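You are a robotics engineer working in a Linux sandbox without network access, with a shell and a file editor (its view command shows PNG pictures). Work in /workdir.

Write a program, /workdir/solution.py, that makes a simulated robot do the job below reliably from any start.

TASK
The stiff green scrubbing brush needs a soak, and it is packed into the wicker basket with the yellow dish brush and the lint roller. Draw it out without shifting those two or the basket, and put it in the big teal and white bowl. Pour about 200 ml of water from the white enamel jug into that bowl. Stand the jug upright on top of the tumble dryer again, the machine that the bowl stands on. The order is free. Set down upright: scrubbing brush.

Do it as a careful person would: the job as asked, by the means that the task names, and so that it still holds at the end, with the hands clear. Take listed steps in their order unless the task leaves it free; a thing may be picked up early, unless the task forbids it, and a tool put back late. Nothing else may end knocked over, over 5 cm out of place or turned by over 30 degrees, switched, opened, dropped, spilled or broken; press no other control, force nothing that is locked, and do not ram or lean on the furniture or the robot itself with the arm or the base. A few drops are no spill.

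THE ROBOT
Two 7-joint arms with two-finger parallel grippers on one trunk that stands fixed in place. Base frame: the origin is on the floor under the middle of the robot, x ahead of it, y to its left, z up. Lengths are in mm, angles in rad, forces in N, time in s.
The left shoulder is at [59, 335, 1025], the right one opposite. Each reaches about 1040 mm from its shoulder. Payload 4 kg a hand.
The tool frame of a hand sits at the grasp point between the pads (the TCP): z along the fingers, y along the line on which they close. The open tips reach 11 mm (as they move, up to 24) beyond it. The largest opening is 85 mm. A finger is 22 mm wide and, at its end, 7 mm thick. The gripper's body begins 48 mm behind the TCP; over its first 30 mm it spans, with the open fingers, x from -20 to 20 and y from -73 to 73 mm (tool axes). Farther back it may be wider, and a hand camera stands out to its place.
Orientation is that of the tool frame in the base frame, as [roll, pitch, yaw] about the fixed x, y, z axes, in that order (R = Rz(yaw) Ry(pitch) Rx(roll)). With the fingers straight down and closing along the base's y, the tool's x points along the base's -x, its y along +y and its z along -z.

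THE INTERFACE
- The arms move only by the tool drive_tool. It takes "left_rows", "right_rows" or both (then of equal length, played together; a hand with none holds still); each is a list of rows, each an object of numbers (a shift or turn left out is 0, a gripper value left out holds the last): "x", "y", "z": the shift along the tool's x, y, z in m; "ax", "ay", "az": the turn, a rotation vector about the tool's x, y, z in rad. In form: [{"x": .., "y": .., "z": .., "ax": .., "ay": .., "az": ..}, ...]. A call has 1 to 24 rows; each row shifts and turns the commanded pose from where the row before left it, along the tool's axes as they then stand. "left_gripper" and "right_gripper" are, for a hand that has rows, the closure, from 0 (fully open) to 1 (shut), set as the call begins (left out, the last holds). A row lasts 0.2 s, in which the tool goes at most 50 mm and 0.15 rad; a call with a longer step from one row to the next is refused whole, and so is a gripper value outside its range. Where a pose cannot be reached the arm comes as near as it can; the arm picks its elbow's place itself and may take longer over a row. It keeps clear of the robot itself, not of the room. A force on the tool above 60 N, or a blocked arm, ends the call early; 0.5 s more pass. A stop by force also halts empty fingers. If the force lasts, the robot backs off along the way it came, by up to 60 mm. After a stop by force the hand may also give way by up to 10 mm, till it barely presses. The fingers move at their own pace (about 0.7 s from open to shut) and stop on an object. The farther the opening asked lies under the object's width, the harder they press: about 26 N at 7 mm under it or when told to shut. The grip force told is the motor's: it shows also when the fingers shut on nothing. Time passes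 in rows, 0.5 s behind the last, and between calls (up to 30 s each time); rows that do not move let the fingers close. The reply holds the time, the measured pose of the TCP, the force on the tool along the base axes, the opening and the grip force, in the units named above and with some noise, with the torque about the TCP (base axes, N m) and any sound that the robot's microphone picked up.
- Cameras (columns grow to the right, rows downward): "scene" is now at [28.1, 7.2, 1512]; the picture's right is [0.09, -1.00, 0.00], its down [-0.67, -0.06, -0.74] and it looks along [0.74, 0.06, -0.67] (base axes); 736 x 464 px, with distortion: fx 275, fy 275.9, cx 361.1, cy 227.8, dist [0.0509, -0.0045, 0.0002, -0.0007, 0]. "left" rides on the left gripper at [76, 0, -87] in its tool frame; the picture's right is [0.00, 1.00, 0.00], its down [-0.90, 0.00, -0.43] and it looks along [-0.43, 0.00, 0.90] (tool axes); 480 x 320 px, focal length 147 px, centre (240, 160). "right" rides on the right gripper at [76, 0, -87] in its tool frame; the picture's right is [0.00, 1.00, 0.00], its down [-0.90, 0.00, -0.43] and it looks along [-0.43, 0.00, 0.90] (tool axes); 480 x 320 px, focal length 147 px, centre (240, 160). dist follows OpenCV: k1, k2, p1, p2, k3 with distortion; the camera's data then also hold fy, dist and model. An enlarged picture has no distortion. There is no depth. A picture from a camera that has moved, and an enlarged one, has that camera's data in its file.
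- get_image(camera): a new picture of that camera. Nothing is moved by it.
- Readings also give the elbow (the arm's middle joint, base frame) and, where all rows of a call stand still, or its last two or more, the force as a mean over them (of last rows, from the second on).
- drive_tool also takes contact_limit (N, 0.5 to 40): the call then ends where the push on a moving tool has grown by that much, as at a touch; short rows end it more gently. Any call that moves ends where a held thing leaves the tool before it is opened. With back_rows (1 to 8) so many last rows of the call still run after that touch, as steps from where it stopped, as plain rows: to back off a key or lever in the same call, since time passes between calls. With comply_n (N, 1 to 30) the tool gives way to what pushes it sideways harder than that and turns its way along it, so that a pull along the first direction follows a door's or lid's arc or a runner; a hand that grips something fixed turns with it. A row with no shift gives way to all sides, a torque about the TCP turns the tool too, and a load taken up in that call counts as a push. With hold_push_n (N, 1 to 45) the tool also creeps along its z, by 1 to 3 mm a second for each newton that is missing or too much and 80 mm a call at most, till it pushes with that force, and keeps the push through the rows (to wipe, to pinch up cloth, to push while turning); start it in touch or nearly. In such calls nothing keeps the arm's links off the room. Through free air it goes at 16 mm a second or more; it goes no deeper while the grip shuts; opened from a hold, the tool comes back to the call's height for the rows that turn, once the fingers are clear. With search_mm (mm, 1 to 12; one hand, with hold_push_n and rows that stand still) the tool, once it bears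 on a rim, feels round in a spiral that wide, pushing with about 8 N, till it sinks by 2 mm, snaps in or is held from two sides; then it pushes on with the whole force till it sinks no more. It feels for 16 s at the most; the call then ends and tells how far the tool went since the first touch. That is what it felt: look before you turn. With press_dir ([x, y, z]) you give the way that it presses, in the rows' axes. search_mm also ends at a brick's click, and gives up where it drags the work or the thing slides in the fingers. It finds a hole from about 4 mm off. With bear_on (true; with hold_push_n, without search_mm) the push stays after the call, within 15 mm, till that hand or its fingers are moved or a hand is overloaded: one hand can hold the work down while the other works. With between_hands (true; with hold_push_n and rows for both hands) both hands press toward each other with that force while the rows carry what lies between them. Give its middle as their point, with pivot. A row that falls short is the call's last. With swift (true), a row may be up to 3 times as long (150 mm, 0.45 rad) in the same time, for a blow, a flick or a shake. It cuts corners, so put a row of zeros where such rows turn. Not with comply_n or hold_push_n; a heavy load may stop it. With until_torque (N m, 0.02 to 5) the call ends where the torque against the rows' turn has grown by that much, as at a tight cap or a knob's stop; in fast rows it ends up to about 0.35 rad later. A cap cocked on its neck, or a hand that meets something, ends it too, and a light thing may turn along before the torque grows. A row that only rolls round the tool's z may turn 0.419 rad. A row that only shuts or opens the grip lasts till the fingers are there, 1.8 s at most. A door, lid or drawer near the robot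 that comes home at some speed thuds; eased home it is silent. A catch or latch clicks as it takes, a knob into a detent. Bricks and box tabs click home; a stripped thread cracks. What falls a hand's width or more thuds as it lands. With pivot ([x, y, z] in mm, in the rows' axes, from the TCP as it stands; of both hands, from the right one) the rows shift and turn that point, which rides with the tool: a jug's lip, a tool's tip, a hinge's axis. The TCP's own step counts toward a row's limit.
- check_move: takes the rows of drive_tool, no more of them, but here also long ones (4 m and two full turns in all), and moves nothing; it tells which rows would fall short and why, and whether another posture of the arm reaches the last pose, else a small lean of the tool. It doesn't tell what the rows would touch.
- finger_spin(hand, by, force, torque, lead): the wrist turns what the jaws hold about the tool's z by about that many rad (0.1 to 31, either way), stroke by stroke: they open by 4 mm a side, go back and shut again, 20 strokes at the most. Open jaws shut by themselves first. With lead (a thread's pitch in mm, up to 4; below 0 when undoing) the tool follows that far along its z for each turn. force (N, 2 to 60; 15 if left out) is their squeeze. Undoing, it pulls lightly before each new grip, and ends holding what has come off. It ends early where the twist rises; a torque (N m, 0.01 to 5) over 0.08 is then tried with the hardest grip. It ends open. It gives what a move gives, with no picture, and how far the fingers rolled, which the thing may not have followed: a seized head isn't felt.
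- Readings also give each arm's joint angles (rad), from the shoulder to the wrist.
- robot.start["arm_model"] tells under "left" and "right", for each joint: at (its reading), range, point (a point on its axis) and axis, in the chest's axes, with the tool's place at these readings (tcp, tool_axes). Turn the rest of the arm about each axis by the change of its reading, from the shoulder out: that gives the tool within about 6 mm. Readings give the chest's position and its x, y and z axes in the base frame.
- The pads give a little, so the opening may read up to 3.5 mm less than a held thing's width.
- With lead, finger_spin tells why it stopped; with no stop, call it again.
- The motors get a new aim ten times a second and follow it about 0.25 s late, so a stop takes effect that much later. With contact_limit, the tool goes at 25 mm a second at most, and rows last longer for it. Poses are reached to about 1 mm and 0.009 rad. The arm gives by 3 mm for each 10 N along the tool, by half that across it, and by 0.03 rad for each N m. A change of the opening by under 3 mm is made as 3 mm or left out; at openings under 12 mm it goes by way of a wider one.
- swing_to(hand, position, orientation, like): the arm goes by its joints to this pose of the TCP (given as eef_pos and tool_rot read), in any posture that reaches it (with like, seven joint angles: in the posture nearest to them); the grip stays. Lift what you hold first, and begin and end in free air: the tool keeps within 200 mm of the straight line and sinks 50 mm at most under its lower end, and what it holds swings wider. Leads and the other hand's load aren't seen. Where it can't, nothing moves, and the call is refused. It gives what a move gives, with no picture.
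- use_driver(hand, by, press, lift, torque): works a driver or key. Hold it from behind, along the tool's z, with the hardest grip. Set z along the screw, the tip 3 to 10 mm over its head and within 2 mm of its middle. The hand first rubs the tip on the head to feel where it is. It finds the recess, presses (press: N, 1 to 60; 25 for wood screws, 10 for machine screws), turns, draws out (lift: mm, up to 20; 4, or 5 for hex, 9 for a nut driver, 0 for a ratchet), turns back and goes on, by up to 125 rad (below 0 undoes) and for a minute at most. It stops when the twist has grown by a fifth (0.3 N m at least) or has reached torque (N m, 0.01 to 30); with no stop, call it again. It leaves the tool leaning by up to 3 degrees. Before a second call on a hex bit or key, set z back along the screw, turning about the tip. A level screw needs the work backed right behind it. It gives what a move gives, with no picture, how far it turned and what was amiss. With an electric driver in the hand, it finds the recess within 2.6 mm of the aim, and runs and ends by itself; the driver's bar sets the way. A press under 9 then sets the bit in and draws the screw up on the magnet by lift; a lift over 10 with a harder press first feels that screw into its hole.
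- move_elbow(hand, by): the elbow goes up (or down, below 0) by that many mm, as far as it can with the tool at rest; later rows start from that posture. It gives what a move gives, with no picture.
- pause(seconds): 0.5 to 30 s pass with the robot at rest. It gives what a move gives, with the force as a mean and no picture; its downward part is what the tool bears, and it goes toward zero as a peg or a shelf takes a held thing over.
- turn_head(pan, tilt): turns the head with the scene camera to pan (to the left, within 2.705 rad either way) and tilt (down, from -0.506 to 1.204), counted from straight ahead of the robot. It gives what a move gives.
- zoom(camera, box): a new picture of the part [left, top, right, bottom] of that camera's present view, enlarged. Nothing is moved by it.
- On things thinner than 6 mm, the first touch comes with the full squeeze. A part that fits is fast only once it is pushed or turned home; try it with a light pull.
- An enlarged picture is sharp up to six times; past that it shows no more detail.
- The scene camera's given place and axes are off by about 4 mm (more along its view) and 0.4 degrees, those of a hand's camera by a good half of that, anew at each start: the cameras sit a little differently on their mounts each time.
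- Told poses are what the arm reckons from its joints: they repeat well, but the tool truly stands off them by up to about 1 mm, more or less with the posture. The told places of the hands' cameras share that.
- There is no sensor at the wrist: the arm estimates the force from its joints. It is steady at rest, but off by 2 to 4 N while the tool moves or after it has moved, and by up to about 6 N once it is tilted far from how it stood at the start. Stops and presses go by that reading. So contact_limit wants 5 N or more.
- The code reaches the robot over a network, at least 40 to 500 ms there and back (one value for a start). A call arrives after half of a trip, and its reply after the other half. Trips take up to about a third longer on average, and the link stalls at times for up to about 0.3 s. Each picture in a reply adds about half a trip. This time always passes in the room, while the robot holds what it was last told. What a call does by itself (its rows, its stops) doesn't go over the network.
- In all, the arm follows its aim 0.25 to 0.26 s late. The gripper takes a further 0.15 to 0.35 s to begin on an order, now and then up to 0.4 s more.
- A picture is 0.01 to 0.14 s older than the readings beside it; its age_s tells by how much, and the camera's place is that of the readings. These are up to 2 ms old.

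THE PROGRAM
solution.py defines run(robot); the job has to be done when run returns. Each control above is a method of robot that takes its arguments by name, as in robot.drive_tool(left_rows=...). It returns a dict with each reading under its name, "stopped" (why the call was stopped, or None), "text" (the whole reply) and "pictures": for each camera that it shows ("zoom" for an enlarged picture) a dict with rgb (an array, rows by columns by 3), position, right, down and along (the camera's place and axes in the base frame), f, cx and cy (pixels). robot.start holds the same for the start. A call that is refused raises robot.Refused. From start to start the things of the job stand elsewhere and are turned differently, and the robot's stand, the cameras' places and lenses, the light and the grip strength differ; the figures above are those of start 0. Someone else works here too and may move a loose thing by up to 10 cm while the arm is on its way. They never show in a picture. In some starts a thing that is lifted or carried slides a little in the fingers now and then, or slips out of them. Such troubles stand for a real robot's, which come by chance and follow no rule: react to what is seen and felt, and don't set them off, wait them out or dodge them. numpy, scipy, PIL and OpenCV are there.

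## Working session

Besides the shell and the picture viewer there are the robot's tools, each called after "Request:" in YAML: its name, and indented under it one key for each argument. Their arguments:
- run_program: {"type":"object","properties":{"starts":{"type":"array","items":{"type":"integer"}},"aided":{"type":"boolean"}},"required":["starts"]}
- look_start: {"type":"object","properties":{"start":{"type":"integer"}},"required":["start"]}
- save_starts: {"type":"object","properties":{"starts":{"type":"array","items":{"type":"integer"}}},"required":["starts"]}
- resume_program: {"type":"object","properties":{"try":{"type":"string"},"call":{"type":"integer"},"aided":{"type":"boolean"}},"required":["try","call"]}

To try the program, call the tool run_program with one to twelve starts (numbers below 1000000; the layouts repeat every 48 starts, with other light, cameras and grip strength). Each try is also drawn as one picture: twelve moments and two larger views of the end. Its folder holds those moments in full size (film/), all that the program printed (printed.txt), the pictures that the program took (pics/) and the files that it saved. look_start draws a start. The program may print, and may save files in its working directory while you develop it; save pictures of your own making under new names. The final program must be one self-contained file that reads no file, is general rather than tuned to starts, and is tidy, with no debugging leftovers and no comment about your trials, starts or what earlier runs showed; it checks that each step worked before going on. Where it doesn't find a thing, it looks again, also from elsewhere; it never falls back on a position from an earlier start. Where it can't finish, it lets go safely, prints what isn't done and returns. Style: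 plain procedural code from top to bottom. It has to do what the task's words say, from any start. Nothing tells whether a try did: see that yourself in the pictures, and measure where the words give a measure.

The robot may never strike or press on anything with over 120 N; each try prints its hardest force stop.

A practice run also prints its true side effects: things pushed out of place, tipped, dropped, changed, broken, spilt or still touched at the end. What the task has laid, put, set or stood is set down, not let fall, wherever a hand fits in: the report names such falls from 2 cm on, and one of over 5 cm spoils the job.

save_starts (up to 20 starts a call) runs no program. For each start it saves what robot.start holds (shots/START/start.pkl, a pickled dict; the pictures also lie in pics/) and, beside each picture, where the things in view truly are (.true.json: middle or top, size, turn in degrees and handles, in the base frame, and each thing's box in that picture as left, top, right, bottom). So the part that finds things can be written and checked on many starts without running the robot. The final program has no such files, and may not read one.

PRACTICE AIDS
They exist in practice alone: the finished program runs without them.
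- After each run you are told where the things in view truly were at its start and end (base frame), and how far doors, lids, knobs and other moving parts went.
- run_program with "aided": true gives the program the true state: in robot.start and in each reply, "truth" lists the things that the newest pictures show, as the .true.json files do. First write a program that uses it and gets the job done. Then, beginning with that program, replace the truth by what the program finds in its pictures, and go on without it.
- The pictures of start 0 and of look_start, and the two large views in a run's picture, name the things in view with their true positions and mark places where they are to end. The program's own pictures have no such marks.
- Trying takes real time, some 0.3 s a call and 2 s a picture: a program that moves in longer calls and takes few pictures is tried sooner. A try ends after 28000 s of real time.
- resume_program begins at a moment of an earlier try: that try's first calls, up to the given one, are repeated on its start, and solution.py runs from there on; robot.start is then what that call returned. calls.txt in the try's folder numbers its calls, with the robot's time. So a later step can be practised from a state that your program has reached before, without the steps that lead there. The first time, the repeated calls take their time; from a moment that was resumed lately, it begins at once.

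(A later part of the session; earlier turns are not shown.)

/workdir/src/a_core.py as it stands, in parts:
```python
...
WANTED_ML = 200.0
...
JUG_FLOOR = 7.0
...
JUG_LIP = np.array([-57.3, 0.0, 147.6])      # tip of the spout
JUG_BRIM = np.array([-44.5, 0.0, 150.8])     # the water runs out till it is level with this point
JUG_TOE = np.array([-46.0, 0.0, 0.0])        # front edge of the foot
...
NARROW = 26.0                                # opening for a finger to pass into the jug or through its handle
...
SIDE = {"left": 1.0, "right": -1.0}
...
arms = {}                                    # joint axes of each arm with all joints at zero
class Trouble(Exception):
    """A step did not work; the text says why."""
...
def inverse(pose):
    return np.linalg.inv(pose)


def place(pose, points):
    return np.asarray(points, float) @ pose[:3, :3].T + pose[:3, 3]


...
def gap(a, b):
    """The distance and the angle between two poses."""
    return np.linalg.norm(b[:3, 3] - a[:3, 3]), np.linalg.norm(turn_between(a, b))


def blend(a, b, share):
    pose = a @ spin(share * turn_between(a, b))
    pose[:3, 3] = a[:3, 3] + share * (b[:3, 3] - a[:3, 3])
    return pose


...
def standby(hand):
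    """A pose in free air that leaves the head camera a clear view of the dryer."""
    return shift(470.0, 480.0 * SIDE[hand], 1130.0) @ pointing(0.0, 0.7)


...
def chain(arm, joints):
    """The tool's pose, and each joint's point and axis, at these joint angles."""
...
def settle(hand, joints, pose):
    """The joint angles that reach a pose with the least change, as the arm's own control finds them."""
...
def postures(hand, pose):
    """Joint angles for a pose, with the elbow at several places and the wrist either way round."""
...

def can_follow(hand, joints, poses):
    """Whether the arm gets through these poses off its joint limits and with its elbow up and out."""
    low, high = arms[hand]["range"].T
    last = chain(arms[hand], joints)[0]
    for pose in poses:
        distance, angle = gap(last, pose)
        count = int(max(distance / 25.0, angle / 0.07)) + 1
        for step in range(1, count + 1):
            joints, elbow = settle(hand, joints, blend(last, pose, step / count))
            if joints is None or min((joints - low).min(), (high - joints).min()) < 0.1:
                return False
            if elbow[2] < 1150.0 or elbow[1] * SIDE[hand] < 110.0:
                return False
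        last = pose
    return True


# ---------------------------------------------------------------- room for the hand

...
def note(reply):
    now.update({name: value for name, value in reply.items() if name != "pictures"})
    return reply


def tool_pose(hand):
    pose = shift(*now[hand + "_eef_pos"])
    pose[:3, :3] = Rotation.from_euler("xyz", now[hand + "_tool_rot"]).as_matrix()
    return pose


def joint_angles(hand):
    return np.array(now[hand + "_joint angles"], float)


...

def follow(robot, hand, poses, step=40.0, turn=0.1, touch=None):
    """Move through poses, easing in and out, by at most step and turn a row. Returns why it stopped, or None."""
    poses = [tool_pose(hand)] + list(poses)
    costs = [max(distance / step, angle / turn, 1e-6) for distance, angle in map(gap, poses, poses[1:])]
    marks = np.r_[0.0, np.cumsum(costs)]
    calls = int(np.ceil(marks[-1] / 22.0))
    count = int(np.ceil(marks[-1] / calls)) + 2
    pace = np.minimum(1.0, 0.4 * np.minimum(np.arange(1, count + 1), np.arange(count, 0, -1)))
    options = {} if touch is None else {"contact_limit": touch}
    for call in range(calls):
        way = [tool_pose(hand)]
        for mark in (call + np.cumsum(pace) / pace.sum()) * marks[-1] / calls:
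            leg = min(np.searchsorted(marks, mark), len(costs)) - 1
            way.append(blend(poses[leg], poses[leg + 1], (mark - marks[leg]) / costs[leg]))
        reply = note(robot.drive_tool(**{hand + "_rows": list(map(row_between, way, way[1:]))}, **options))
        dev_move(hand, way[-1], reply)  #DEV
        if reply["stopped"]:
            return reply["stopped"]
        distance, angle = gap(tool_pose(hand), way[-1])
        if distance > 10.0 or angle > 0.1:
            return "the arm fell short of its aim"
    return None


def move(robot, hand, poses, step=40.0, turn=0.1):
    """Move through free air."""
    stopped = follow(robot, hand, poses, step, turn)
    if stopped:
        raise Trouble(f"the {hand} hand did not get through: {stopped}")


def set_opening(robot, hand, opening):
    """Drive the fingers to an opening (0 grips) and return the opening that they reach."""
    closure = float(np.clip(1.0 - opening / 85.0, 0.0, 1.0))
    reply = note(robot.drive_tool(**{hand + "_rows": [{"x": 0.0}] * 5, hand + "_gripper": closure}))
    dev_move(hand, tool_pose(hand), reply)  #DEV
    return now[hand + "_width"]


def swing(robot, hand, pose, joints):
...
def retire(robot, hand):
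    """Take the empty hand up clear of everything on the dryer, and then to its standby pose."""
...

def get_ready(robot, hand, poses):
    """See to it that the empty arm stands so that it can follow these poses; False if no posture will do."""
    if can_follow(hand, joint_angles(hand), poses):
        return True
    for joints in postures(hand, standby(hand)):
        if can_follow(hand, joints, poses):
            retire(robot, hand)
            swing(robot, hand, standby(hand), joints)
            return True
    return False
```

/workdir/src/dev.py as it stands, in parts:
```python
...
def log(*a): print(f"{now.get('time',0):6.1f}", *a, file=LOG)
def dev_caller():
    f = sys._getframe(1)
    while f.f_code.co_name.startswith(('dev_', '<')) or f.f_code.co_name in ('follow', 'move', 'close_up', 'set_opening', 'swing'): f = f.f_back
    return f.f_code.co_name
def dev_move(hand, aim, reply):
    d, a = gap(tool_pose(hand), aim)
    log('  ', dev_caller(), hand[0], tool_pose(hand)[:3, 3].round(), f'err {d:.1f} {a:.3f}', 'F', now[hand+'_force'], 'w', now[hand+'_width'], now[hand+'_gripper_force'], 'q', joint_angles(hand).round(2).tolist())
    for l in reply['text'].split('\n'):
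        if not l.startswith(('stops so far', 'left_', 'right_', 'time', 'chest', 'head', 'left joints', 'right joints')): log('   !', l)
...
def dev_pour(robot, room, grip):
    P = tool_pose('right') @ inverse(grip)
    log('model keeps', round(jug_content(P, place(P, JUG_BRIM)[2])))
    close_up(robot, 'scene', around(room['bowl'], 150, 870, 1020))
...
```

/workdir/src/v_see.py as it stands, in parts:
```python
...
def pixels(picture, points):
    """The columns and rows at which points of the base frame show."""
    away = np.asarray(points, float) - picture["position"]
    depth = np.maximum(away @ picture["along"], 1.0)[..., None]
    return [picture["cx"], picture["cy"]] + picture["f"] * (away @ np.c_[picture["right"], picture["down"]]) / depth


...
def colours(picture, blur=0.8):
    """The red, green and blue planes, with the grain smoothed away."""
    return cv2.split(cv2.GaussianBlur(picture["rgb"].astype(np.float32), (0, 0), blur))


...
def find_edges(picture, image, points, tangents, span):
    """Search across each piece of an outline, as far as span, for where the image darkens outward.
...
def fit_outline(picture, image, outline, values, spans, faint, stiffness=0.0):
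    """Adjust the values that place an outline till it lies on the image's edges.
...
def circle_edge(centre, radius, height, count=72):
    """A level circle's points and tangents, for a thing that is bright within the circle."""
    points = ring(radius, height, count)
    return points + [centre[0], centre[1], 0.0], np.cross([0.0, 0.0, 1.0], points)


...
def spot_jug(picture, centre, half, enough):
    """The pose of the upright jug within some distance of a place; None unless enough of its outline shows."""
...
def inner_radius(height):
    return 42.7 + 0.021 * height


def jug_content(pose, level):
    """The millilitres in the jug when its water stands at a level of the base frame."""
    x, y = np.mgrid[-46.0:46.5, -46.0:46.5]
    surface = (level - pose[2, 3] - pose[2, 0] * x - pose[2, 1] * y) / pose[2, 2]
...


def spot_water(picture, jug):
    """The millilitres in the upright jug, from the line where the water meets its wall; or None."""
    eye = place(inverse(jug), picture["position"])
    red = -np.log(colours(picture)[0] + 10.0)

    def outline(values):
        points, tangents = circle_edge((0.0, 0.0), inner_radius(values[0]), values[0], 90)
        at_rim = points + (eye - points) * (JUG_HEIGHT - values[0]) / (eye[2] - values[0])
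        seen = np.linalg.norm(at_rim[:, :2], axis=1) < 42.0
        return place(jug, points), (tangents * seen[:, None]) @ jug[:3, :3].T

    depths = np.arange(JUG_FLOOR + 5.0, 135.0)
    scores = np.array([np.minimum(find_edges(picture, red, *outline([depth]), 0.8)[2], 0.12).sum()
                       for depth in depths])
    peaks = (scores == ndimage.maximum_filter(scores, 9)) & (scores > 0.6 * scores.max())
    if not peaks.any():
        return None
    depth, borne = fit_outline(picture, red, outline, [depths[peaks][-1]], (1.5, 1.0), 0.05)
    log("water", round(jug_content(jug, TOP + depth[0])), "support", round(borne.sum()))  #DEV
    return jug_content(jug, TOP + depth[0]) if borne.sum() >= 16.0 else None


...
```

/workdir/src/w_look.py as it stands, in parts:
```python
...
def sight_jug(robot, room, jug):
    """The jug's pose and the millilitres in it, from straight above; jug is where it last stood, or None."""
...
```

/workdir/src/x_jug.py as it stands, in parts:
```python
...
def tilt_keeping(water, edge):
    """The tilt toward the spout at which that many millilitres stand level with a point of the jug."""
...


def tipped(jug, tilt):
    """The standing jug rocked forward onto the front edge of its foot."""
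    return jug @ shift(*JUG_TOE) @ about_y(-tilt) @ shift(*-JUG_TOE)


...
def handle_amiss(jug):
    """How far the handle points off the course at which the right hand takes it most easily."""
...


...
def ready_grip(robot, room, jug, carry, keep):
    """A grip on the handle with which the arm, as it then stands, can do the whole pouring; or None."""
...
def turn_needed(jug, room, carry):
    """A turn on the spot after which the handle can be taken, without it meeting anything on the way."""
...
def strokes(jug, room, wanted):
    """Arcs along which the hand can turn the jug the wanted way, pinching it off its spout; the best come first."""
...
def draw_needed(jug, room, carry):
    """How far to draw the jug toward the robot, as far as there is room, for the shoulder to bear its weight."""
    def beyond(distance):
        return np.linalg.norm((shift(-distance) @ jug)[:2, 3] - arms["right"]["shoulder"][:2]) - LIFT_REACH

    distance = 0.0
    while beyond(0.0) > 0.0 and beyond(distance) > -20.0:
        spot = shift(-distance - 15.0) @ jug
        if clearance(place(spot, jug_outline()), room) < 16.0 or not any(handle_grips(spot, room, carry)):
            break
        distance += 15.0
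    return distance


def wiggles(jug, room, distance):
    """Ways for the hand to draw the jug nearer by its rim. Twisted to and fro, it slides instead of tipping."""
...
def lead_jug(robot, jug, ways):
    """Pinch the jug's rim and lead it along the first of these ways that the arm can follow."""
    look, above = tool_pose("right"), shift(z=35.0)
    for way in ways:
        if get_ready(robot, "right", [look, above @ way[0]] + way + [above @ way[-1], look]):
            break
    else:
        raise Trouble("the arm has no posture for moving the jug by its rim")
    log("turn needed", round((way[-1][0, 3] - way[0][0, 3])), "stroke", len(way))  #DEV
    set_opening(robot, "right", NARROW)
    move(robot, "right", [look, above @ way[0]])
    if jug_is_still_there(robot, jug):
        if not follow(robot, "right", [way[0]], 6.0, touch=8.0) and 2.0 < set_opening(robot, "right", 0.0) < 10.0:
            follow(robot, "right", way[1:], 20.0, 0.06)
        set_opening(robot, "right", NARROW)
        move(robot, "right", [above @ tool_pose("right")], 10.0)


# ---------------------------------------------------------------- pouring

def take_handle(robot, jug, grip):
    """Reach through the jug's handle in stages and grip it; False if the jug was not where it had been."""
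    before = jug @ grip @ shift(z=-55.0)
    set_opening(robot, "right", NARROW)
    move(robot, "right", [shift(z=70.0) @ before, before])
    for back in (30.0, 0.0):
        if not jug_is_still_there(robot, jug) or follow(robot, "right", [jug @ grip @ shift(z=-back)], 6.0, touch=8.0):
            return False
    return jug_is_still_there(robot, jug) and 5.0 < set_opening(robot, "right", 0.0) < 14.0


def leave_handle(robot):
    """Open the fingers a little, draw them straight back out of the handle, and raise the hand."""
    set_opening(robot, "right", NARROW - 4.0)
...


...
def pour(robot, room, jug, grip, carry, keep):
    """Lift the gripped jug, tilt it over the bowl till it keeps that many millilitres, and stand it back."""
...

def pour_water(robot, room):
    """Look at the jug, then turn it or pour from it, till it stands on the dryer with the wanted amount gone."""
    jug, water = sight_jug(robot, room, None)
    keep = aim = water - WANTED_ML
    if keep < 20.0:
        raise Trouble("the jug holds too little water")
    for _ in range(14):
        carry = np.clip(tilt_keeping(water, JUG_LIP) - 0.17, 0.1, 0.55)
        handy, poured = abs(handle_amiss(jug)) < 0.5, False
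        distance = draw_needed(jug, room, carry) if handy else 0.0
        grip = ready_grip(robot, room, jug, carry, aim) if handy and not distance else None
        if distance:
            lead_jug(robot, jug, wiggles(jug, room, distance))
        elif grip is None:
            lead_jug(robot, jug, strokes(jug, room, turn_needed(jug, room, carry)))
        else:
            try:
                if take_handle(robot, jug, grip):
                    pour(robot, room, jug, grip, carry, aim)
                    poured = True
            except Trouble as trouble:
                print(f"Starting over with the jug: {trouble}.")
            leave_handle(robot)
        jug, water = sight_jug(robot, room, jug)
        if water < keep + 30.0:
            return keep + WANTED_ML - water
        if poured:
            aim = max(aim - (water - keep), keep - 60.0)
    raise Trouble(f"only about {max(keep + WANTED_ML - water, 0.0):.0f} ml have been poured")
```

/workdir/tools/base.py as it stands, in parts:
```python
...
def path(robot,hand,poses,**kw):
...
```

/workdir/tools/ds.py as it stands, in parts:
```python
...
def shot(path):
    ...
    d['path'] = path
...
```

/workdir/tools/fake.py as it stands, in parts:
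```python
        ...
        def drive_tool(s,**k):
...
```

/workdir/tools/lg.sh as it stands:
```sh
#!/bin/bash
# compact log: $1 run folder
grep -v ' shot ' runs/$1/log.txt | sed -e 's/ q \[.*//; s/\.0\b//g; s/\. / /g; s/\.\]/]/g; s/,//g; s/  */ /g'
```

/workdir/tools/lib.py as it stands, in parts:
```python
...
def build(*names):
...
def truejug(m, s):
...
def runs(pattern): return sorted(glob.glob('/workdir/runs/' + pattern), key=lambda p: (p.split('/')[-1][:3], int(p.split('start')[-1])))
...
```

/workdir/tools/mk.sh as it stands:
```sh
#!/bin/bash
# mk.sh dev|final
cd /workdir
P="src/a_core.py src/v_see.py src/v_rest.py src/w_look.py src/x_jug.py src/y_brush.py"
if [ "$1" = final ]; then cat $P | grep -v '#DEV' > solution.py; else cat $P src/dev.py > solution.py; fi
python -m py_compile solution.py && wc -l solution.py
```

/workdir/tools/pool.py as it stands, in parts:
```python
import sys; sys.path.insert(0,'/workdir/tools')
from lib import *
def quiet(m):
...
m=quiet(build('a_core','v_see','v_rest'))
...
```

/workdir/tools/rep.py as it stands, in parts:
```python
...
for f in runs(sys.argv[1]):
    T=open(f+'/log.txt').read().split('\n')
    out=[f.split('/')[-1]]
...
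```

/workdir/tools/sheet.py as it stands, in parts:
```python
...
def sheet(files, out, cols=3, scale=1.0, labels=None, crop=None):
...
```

```bash
cd /workdir && cat > /tmp/t11.py <<'E'
import sys,re; sys.path.insert(0,'/workdir/tools')
from pool import *
m2=quiet(build('a_core','v_see','v_rest','w_look','x_jug'))
for f in runs('01[4-9]*'):
    T=open(f+'/log.txt').read().split('\n')
    K=[i for i,l in enumerate(T) if 'model keeps' in l]
    if not K: continue
    i=K[0]; H=[l for l in T[:i] if 'seen held' in l]; H2=[l for l in T[i:] if 'seen held' in l]
    W0=[int(l.split()[2]) for l in T[:i] if l[7:].startswith('water')]; W1=[int(l.split()[2]) for l in T[i:] if l[7:].startswith('water')]
    t=[float(re.search(r' t([\d.]+) sup',l)[1]) for l in H[-3:]]
    tt=[re.search(r'TRUE.* t(\d+)',l)[1] for l in H[-3:]]
    print(f[14:],W0,'aim',W0[0]-200,'model',T[i].split()[-1],'after',W1[0],'diff',W1[0]-int(T[i].split()[-1]),'tilt',t,tt,'want %.1f'%np.degrees(m2.tilt_keeping(W0[0]-200,m2.JUG_BRIM)),'equiv %.1f'%np.degrees(m2.tilt_keeping(W1[0],m2.JUG_BRIM)),'slip',re.sub(r'\s+',' ',H[-1].split('slip')[1]))
E
python /tmp/t11.py
```

```text
014_start0 [454, 455, 451] aim 254 model 252 after 237 diff -15 tilt [54.2, 65.0, 68.7] ['55', '65', '69'] want 68.5 equiv 69.5 slip  [ 0.9 3.8 -2.1] [-0. -0.2 2.6]
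014_start2 [460, 463, 465] aim 260 model 236 after 236 diff 0 tilt [53.2, 65.2, 69.7] ['54', '66', '69'] want 68.2 equiv 69.6 slip  [ 0.2 5.2 -1.6] [ 2.1 -1. 1.6]
014_start4 [575, 574, 572, 578, 576, 573, 572] aim 375 model 375 after 367 diff -8 tilt [47.2, 58.5, 61.8] ['47', '59', '62'] want 61.7 equiv 62.2 slip  [ 2.6 6.4 -4.5] [-5.3 -0.9 2.9]
014_start5 [435, 437, 438, 438] aim 235 model 237 after 238 diff 1 tilt [55.0, 66.9, 69.6] ['55', '67', '70'] want 69.7 equiv 69.5 slip  [ 0.9 7.3 -2. ] [ 0.5 -0.5 5.4]
014_start6 [462, 462, 460, 459] aim 262 model 264 after 261 diff -3 tilt [53.2, 65.1, 67.8] ['53', '65', '68'] want 68.1 equiv 68.1 slip  [ 1. 8.2 -8. ] [-8.3 -1.2 0.4]
014_start11 [425, 424, 425] aim 225 model 232 after 227 diff -5 tilt [55.2, 67.9, 69.8] ['55', '68', '70'] want 70.3 equiv 70.1 slip  [ 3.2 4.7 -1.1] [ 0.3 -0.4 4.2]
015_start10 [508, 511, 510] aim 308 model 313 after 304 diff -9 tilt [50.6, 62.9, 65.2] ['51', '63', '65'] want 65.5 equiv 65.7 slip  [ 1.8 5.4 -5.9] [-6.3 -1.1 -1.2]
015_start13 [440, 442, 440, 440, 441] aim 240 model 239 after 223 diff -16 tilt [54.8, 66.3, 69.4] ['55', '67', '70'] want 69.4 equiv 70.4 slip  [ 1.5 3.1 -1.6] [0.2 0.2 2.5]
015_start15 [418, 420, 420] aim 218 model 217 after 208 diff -9 tilt [55.8, 67.7, 70.7] ['56', '68', '71'] want 70.7 equiv 71.3 slip  [ 0.6 3.9 -1.1] [ 0. -0.3 3.1]
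015_start18 [542, 555, 552] aim 342 model 340 after 323 diff -17 tilt [49.6, 60.0, 63.7] ['50', '61', '64'] want 63.6 equiv 64.6 slip  [ 0.2 6.7 -0.3] [0.6 0.1 2.7]
015_start19 [576, 575] aim 376 model 386 after 377 diff -9 tilt [47.4, 58.8, 61.2] ['48', '59', '62'] want 61.7 equiv 61.6 slip  [ 1.8 3.8 -1.2] [-0. -0.1 2.3]
```

```bash
cd /workdir && tools/lg.sh 015_start13 | grep -E 'seen jug|turn needed|water' | cut -c1-100 | head -24; tools/lg.sh 015_start18 | grep -B4 -A8 'held thing' | cut -c1-150
```

```text
 22.3 seen jug [ 962 -121 925] y92 t0 sup 91.31 TRUE [961 -123 925] y91 t0 
 24.8 seen jug [ 961 -122 925] y91 t0 sup 82.84 TRUE [961 -123 925] y91 t0 
 24.8 water 440 support 42
 38.7 turn needed -41 stroke 13
 46.5 seen jug [ 958 -122 925] y97 t0 sup 40.54 TRUE [961 -123 925] y91 t0 
 64.7 seen jug [ 947 -125 925] y144 t0 sup 85.58 TRUE [947 -126 925] y144 t0 
 64.7 water 442 support 41
 77.8 turn needed 56 stroke 17
 87 seen jug [ 967 -145 925] y-49 t0 sup 31.74 TRUE [947 -126 925] y144 t0 
 106.8 seen jug [ 947 -142 925] y-145 t0 sup 85.97 TRUE [948 -142 925] y-144 t0 
 106.8 water 440 support 40
 106.8 turn needed 37 stroke 11
 112.5 seen jug [ 947 -143 925] y-143 t0 sup 44.98 TRUE [948 -142 925] y-144 t0 
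 131.3 seen jug [ 957 -149 925] y-99 t0 sup 91.42 TRUE [957 -148 925] y-99 t0 
 131.3 water 440 support 42
 131.3 turn needed -120 stroke 73
 136.8 seen jug [ 957 -149 925] y-99 t0 sup 47.80 TRUE [957 -148 925] y-99 t0 
 176.2 seen jug [ 838 -144 925] y-101 t0 sup 21.23 TRUE [838 -143 925] y-100 t0 
 178.4 seen jug [ 838 -143 925] y-101 t0 sup 96.08 TRUE [838 -143 925] y-100 t0 
 180.5 seen jug [ 838 -143 925] y-101 t0 sup 82.80 TRUE [838 -143 925] y-100 t0 
 180.5 water 441 support 43
 199.9 seen jug [ 837 -144 925] y-100 t0 sup 94.14 TRUE [838 -143 925] y-100 t0 
 202.6 seen jug [ 838 -144 925] y-98 t0 sup 90.59 TRUE [838 -143 925] y-100 t0 
 205.4 seen jug [ 837 -144 925] y-100 t0 sup 76.92 TRUE [838 -143 925] y-100 t0 
 229.5 seen brush [698 180 858] y-0 t0 sup 0.91 TRUE [696 180 900] y0 t0 
 231.4 take_brush l [692 180 939] err 0.5 0.007 F [1.3 -1.3 0.9] w 55.2 0
 233.9 take_brush l [692 180 939] err 0 0.000 F [-0.9 -0.5 3.4] w 25.6 32.5
 235.6 move_brush l [692 180 993] err 96.3 0.001 F [-2.6 -1.8 0.2] w 0 23.5
 235.6 ! stopped in row 5 (left hand): the held thing left the tool; the commanded pose is now the measured one
 237.9 soak_brush l [692 180 993] err 0 0.000 F [-2.7 -1.9 0.4] w 55.6 0
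 239.9 soak_brush l [ 692 179 1061] err 1 0.002 F [-0.5 -1.8 -1.5] w 55.6 0.2
 241.9 hover l [ 637 194 1074] err 1.2 0.005 F [-2.6 -1.9 1.6] w 55.6 0
 244.2 hover l [ 638 193 1074] err 0 0.000 F [-2.3 -1.9 1.4] w 85.2 0.1
 244.2 seen brush [699 178 858] y-2 t0 sup 0.93 TRUE [698 179 900] y-2 t0 
 247.1 take_brush l [ 638 193 1074] err 0 0.000 F [-2.3 -2 1.6] w 55.2 0
 249.1 take_brush l [ 694 178 1028] err 1.1 0.007 F [-1.8 -3.9 -1.7] w 55.2 0
 249.1 seen brush [700 179 858] y-2 t0 sup 0.91 TRUE [698 179 900] y-2 t0 
```

```bash
cd /workdir && cat > /tmp/t12.py <<'E'
import sys; sys.path.insert(0,'/workdir/tools')
from pool import *
ims=[]
for r in ['014_start11','015_start13','015_start15','014_start0']:
    s=shot(sorted(glob.glob('/workdir/runs/'+r+'/*sightjugr*'))[-1]); pic=s['pic']
    J=m.spot_jug(pic,truejug(m,s)[:3,3],60,40)
    eye=m.place(m.inverse(J),pic['position']); red=-np.log(m.colours(pic)[0]+10)
    def outline(v):
        p,t=m.circle_edge((0,0),m.inner_radius(v[0]),v[0],90)
        a=p+(eye-p)*(150-v[0])/(eye[2]-v[0]); seen=np.linalg.norm(a[:,:2],axis=1)<42
        return m.place(J,p),(t*seen[:,None])@J[:3,:3].T
    d=np.arange(12,135.); sc=np.array([np.minimum(m.find_edges(pic,red,*outline([x]),.8)[2],.12).sum() for x in d])
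    pk=sc==m.ndimage.maximum_filter(sc,9); print(r,[(int(a),round(b,2)) for a,b in zip(d[pk],sc[pk]) if b>.25*sc.max()],round(m.spot_water(pic,J)))
    c=m.pixels(pic,J[:3,3]+[0,0,150]).astype(int); I=pic['rgb'][c[1]-75:c[1]+75,c[0]-75:c[0]+75]
    ims.append(cv2.resize(np.clip((I/255.)**.7*255,0,255).astype(np.uint8),None,fx=2,fy=2,interpolation=cv2.INTER_CUBIC))
sheet(ims,'/workdir/view/a.png',4,1)
E
python /tmp/t12.py
```

```text
014_start11 [(14, np.float32(3.36)), (47, np.float32(2.92)), (67, np.float32(1.66)), (89, np.float32(1.46)), (102, np.float32(1.39)), (108, np.float32(1.53)), (121, np.float32(0.93))] 227
015_start13 [(14, np.float32(3.96)), (45, np.float32(4.04)), (61, np.float32(1.89)), (67, np.float32(1.67)), (80, np.float32(1.64)), (86, np.float32(1.46)), (94, np.float32(1.57)), (110, np.float32(1.82))] 224
015_start15 [(12, np.float32(4.91)), (29, np.float32(1.46)), (42, np.float32(3.46)), (55, np.float32(1.33)), (62, np.float32(1.48)), (72, np.float32(1.71)), (90, np.float32(1.25)), (106, np.float32(1.46))] 207
014_start0 [(13, np.float32(4.92)), (47, np.float32(4.91)), (75, np.float32(1.78)), (84, np.float32(1.24)), (95, np.float32(1.26)), (114, np.float32(1.4))] 238
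```

View /workdir/view/a.png

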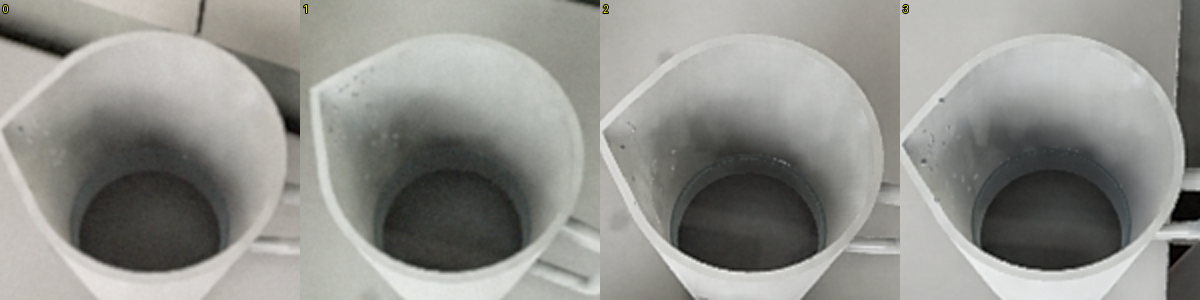

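```bash
cd /workdir && cat > /tmp/t13.py <<'E'
import sys; sys.path.insert(0,'/workdir/tools')
from pool import *
from multiprocessing import Pool
F=[f for r in runs('01[3-9]*') for f in sorted(glob.glob(r+'/*sightjugr*'))]
def one(f):
    s=shot(f); pic=s['pic']
    if s['truth']['enamel watering jug']['tilt']>2: return None
    J=m.spot_jug(pic,truejug(m,s)[:3,3],60,45)
    if J is None: return None
    eye=m.place(m.inverse(J),pic['position']); red=-np.log(m.colours(pic)[0]+10)
    def outline(v):
        p,t=m.circle_edge((0,0),m.inner_radius(v[0]),v[0],90)
        a=p+(eye-p)*(150-v[0])/(eye[2]-v[0]); seen=np.linalg.norm(a[:,:2],axis=1)<42
        return m.place(J,p),(t*seen[:,None])@J[:3,:3].T
    d=np.arange(22,135.); sc=np.array([np.minimum(m.find_edges(pic,red,*outline([x]),.8)[2],.12).sum() for x in d])
    sc=sc-m.ndimage.median_filter(sc,21,mode='reflect'); i=sc.argmax(); sec=sc[np.abs(d-d[i])>6].max()
    v,b=m.fit_outline(pic,red,outline,[d[i]],(1.5,1.),.05)
    return f[14:38],round(sc[i],2),round(sec,2),round(m.jug_content(J,850+v[0])),round(m.spot_water(pic,J) or 0),round(b.sum())
with Pool(2) as p: R=[r for r in p.map(one,F) if r]
print(len(R)); 
for r in sorted(R,key=lambda r:r[1])[:8]: print(r)
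print('second',sorted(float(r[2]) for r in R)[-5:],'differ',[r for r in R if abs(r[3]-r[4])>3])
E
python /tmp/t13.py | sed 's/np.float32//g'
```

```text
73
('014_start11/shot_022_sig', (1.78), (0.56), 227, 227, 19)
('014_start2/shot_022_sigh', (2.08), (0.69), 236, 236, 25)
('015_start15/shot_023_sig', (2.61), (0.62), 207, 207, 26)
('015_start13/shot_028_sig', (3.25), (0.78), 224, 224, 28)
('014_start5/shot_024_sigh', (3.48), (1.0), 238, 238, 31)
('014_start6/shot_024_sigh', (3.52), (0.62), 261, 261, 36)
('014_start0/shot_022_sigh', (4.24), (0.78), 238, 238, 38)
('015_start19/shot_007_sig', (4.32), (3.34), 572, 572, 46)
second [4.679999828338623, 4.800000190734863, 4.920000076293945, 5.039999961853027, 5.159999847412109] differ []
```

```bash
cd /workdir && python - <<'E'
p='src/v_see.py'; s=open(p).read()
s=s.replace('''    depths = np.arange(JUG_FLOOR + 5.0, 135.0)
''','''    depths = np.arange(JUG_FLOOR + 15.0, 135.0)
''')
s=s.replace('''    peaks = (scores == ndimage.maximum_filter(scores, 9)) & (scores > 0.6 * scores.max())
    if not peaks.any():
        return None
''','''    scores -= ndimage.median_filter(scores, 21)
    peaks = (scores == ndimage.maximum_filter(scores, 13)) & (scores > max(0.6 * scores.max(), 1.1))
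    if not peaks.any():
        return None
''')
s=s.replace('if borne.sum() >= 16.0 else None','if borne.sum() >= 12.0 else None')
open(p,'w').write(s)

p='src/a_core.py'; s=open(p).read()
s=s.replace('JUG_BRIM = np.array([-44.5,','JUG_BRIM = np.array([-45.2,')
a=s.index('def can_follow('); b=s.index('# ---------------------------------------------------------------- room for the hand')
s=s[:a]+'''def can_follow(hand, joints, poses, bend=0.0):
    """Whether the arm gets through these poses off its joint limits, with its elbow up and out and its wrist bent."""
    low, high = arms[hand]["range"].T
    last = chain(arms[hand], joints)[0]
    for pose in poses:
        distance, angle = gap(last, pose)
        count = int(max(distance / 25.0, angle / 0.07)) + 1
        for step in range(1, count + 1):
            joints, elbow = settle(hand, joints, blend(last, pose, step / count))
            if joints is None or min((joints - low).min(), (high - joints).min()) < 0.1:
                return False
            if elbow[2] < 1150.0 or elbow[1] * SIDE[hand] < 110.0 or abs(joints[5]) < bend:
                return False
        last = pose
    return True


'''+s[b:]
a=s.index('def follow('); b=s.index('def move(')
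s=s[:a]+'''def drive(robot, hand, poses, touch):
    """Play one row for each pose. Returns why the call was stopped, or None."""
    rows = list(map(row_between, [tool_pose(hand)] + poses, poses))
    reply = note(robot.drive_tool(**{hand + "_rows": rows}, **({"contact_limit": touch} if touch else {})))
    dev_move(hand, poses[-1], reply)  #DEV
    return reply["stopped"]


def follow(robot, hand, poses, step=40.0, turn=0.1, touch=None):
    """Move through poses, easing in and out, by at most step and turn a row. Returns why it stopped, or None."""
    poses = [tool_pose(hand)] + list(poses)
    costs = [max(distance / step, angle / turn, 1e-6) for distance, angle in map(gap, poses, poses[1:])]
    marks = np.r_[0.0, np.cumsum(costs)]
    calls = int(np.ceil(marks[-1] / 22.0))
    count = int(np.ceil(marks[-1] / calls)) + 2
    pace = np.minimum(1.0, 0.4 * np.minimum(np.arange(1, count + 1), np.arange(count, 0, -1)))
    for call in range(calls):
        way = []
        for mark in (call + np.cumsum(pace) / pace.sum()) * marks[-1] / calls:
            leg = min(np.searchsorted(marks, mark), len(costs)) - 1
            way.append(blend(poses[leg], poses[leg + 1], (mark - marks[leg]) / costs[leg]))
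        stopped = drive(robot, hand, way, touch)
        if not stopped and 6.0 < gap(tool_pose(hand), way[-1])[0] < 40.0:
            stopped = drive(robot, hand, [blend(tool_pose(hand), way[-1], row / 5) for row in range(1, 6)], touch)
        distance, angle = gap(tool_pose(hand), way[-1])
        if stopped or distance > 12.0 or angle > 0.1:
            return stopped or "the arm fell short of its aim"
    return None


'''+s[b:]
a=s.index('def get_ready(')
s=s[:a]+'''def get_ready(robot, hand, poses):
    """See to it that the empty arm stands so that it can follow these poses; False if no posture will do.

    The arm lags where its wrist is straight, so postures that keep it bent come first."""
    for bend in (0.2, 0.0):
        if can_follow(hand, joint_angles(hand), poses, bend):
            return True
        for joints in postures(hand, standby(hand)):
            if can_follow(hand, joints, poses, bend):
                retire(robot, hand)
                swing(robot, hand, standby(hand), joints)
                return True
    return False
'''
open(p,'w').write(s)

p='src/x_jug.py'; s=open(p).read()
s=s.replace('while beyond(0.0) > 0.0 and beyond(distance) > -20.0:','while beyond(0.0) > 0.0 and beyond(distance) > -20.0 and distance < 75.0:')
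s=s.replace('''    """How far to draw the jug toward the robot, as far as there is room, for the shoulder to bear its weight."""''','''    """How far to draw the jug toward the robot in one go, if it stands too far off for the shoulder to lift."""''')
s=s.replace('''    """Pinch the jug's rim and lead it along the first of these ways that the arm can follow."""''','''    """Pinch the jug's rim and lead it along the first way that the arm can follow. Returns its likely pose."""''')
s=s.replace('''            follow(robot, "right", way[1:], 20.0, 0.06)
        set_opening(robot, "right", NARROW)
        move(robot, "right", [above @ tool_pose("right")], 10.0)
''','''            follow(robot, "right", way[1:], 20.0, 0.06)
            jug = tool_pose("right") @ inverse(way[0]) @ jug
        set_opening(robot, "right", NARROW)
        move(robot, "right", [above @ tool_pose("right")], 10.0)
    return jug


def bring_to_hand(robot, room, jug, water, keep):
    """Turn the jug and draw it nearer till its handle can be taken. Returns its pose, its water and the grip."""
    for _ in range(12):
        carry = carry_tilt(water)
        handy = abs(handle_amiss(jug)) < 0.5
        distance = draw_needed(jug, room, carry) if handy else 0.0
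        grip = ready_grip(robot, room, jug, carry, keep) if handy and not distance else None
        if grip is not None:
            return jug, water, grip
        ways = wiggles(jug, room, distance) if distance else strokes(jug, room, turn_needed(jug, room, carry))
        jug, water = sight_jug(robot, room, lead_jug(robot, jug, ways))
    raise Trouble("the jug's handle cannot be brought to hand")
''')
s=s.replace('''def tipped(''','''def carry_tilt(water):
    """A tilt at which that much water stays well below the spout."""
    return np.clip(tilt_keeping(water, JUG_LIP) - 0.17, 0.1, 0.55)


def tipped(''')
a=s.index('def pour_water(')
s=s[:a]+'''def pour_water(robot, room):
    """Pour from the jug till it stands on the dryer with the wanted amount gone. Returns that amount."""
    jug, water = sight_jug(robot, room, None)
    if water < WANTED_ML + 20.0:
        raise Trouble("the jug holds too little water")
    full, extra = None, 0.0
    for _ in range(6):
        jug, water, grip = bring_to_hand(robot, room, jug, water, (full or water) - WANTED_ML - extra)
        full, poured = full or water, False
        try:
            if take_handle(robot, jug, grip):
                pour(robot, room, jug, grip, carry_tilt(water), full - WANTED_ML - extra)
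                poured = True
        except Trouble as trouble:
            print(f"Starting over with the jug: {trouble}.")
        leave_handle(robot)
        jug, water = sight_jug(robot, room, jug)
        missing = WANTED_ML - (full - water)
        if missing < 22.0:
            return full - water
        if poured:
            extra = min(extra + 0.6 * missing, 60.0)
    raise Trouble(f"only about {max(full - water, 0.0):.0f} ml have been poured")
'''
open(p,'w').write(s)
p='src/dev.py'; s=open(p).read()
s=s.replace("('follow', 'move',","('drive', 'follow', 'move',")
open(p,'w').write(s)
E
tools/mk.sh dev; (python tools/fake.py 0 1 2 4 6 8 10 11 12 13 > /tmp/f1 & python tools/fake.py 14 15 17 18 19 3 5 7 9 16 > /tmp/f2; wait); cat /tmp/f1 /tmp/f2 | cut -c1-170; python /tmp/t13.py | tail -1
```

```text
1250 solution.py
0 yaw None off (0, 0): 58/18; -59/19 | H -94 tip 32 hand 67 jug 12 swings 7 5.6s
1 yaw None off (0, 0): -75/49; -60/37 | H -60 tip 27 hand 41 jug 8 swings 5 1.1s
2 yaw None off (0, 0): -60/19; 50/15; -30/25 | H -88 tip 32 hand 47 jug 12 swings 5 7.2s
4 yaw None off (0, 0): 40/14; -62/19; -30/25 | H -81 tip 32 hand 53 jug 12 swings 6 10.8s
6 yaw None off (0, 0): -55/19; -55/19; 62/19; -75/49 | H -82 tip 32 hand 17 jug 3 swings 8 6.7s
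8 yaw None off (0, 0): 59/18; -75/49 | H -84 tip 32 hand 9 jug 12 swings 7 4.2s
10 yaw None off (0, 0): 44/13; -75/49 | H -81 tip 23 hand 5 jug 8 swings 4 1.8s
11 yaw None off (0, 0): 45/16; -53/16; -75/49 | H -71 tip 32 hand 29 jug 12 swings 7 3.4s
12 yaw None off (0, 0): 53/17; -61/19; -45/37 | H -70 tip 32 hand 46 jug 12 swings 7 4.1s
13 yaw None off (0, 0): -41/13; -37/13; -37/13; -75/49; -60/37 | H -104 tip 32 hand 21 jug 12 swings 6 4.3s
14 yaw None off (0, 0): 46/16; -55/17; -25/8; -75/49 | H -88 tip 32 hand 22 jug 9 swings 7 2.7s
15 yaw None off (0, 0): 47/14; -75/49 | H -91 tip 32 hand 15 jug 13 swings 4 1.9s
17 yaw None off (0, 0): -58/18; -49/15; -45/37 | H -86 tip 32 hand 59 jug 12 swings 6 2.9s
18 yaw None off (0, 0): -56/19; -60/37 | H -105 tip 18 hand 5 jug 12 swings 6 4.7s
19 yaw None off (0, 0): -75/49; -30/25 | H -76 tip 18 hand 6 jug 13 swings 4 1.1s
3 yaw None off (0, 0):  | H -90 tip 32 hand 68 jug 12 swings 5 0.6s
5 yaw None off (0, 0): 40/12; 32/15; -41/13 | H -73 tip 32 hand 43 jug 13 swings 6 16.1s
7 yaw None off (0, 0):  | H -86 tip 32 hand 15 jug 13 swings 6 0.9s
9 yaw None off (0, 0):  | H -90 tip 32 hand 37 jug 13 swings 4 0.5s
16 yaw None off (0, 0): -47/14 | H -70 tip 32 hand 83 jug 13 swings 4 3.9s
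second [4.679999828338623, 4.800000190734863, 4.920000076293945, 5.039999961853027, 5.159999847412109] differ []
```

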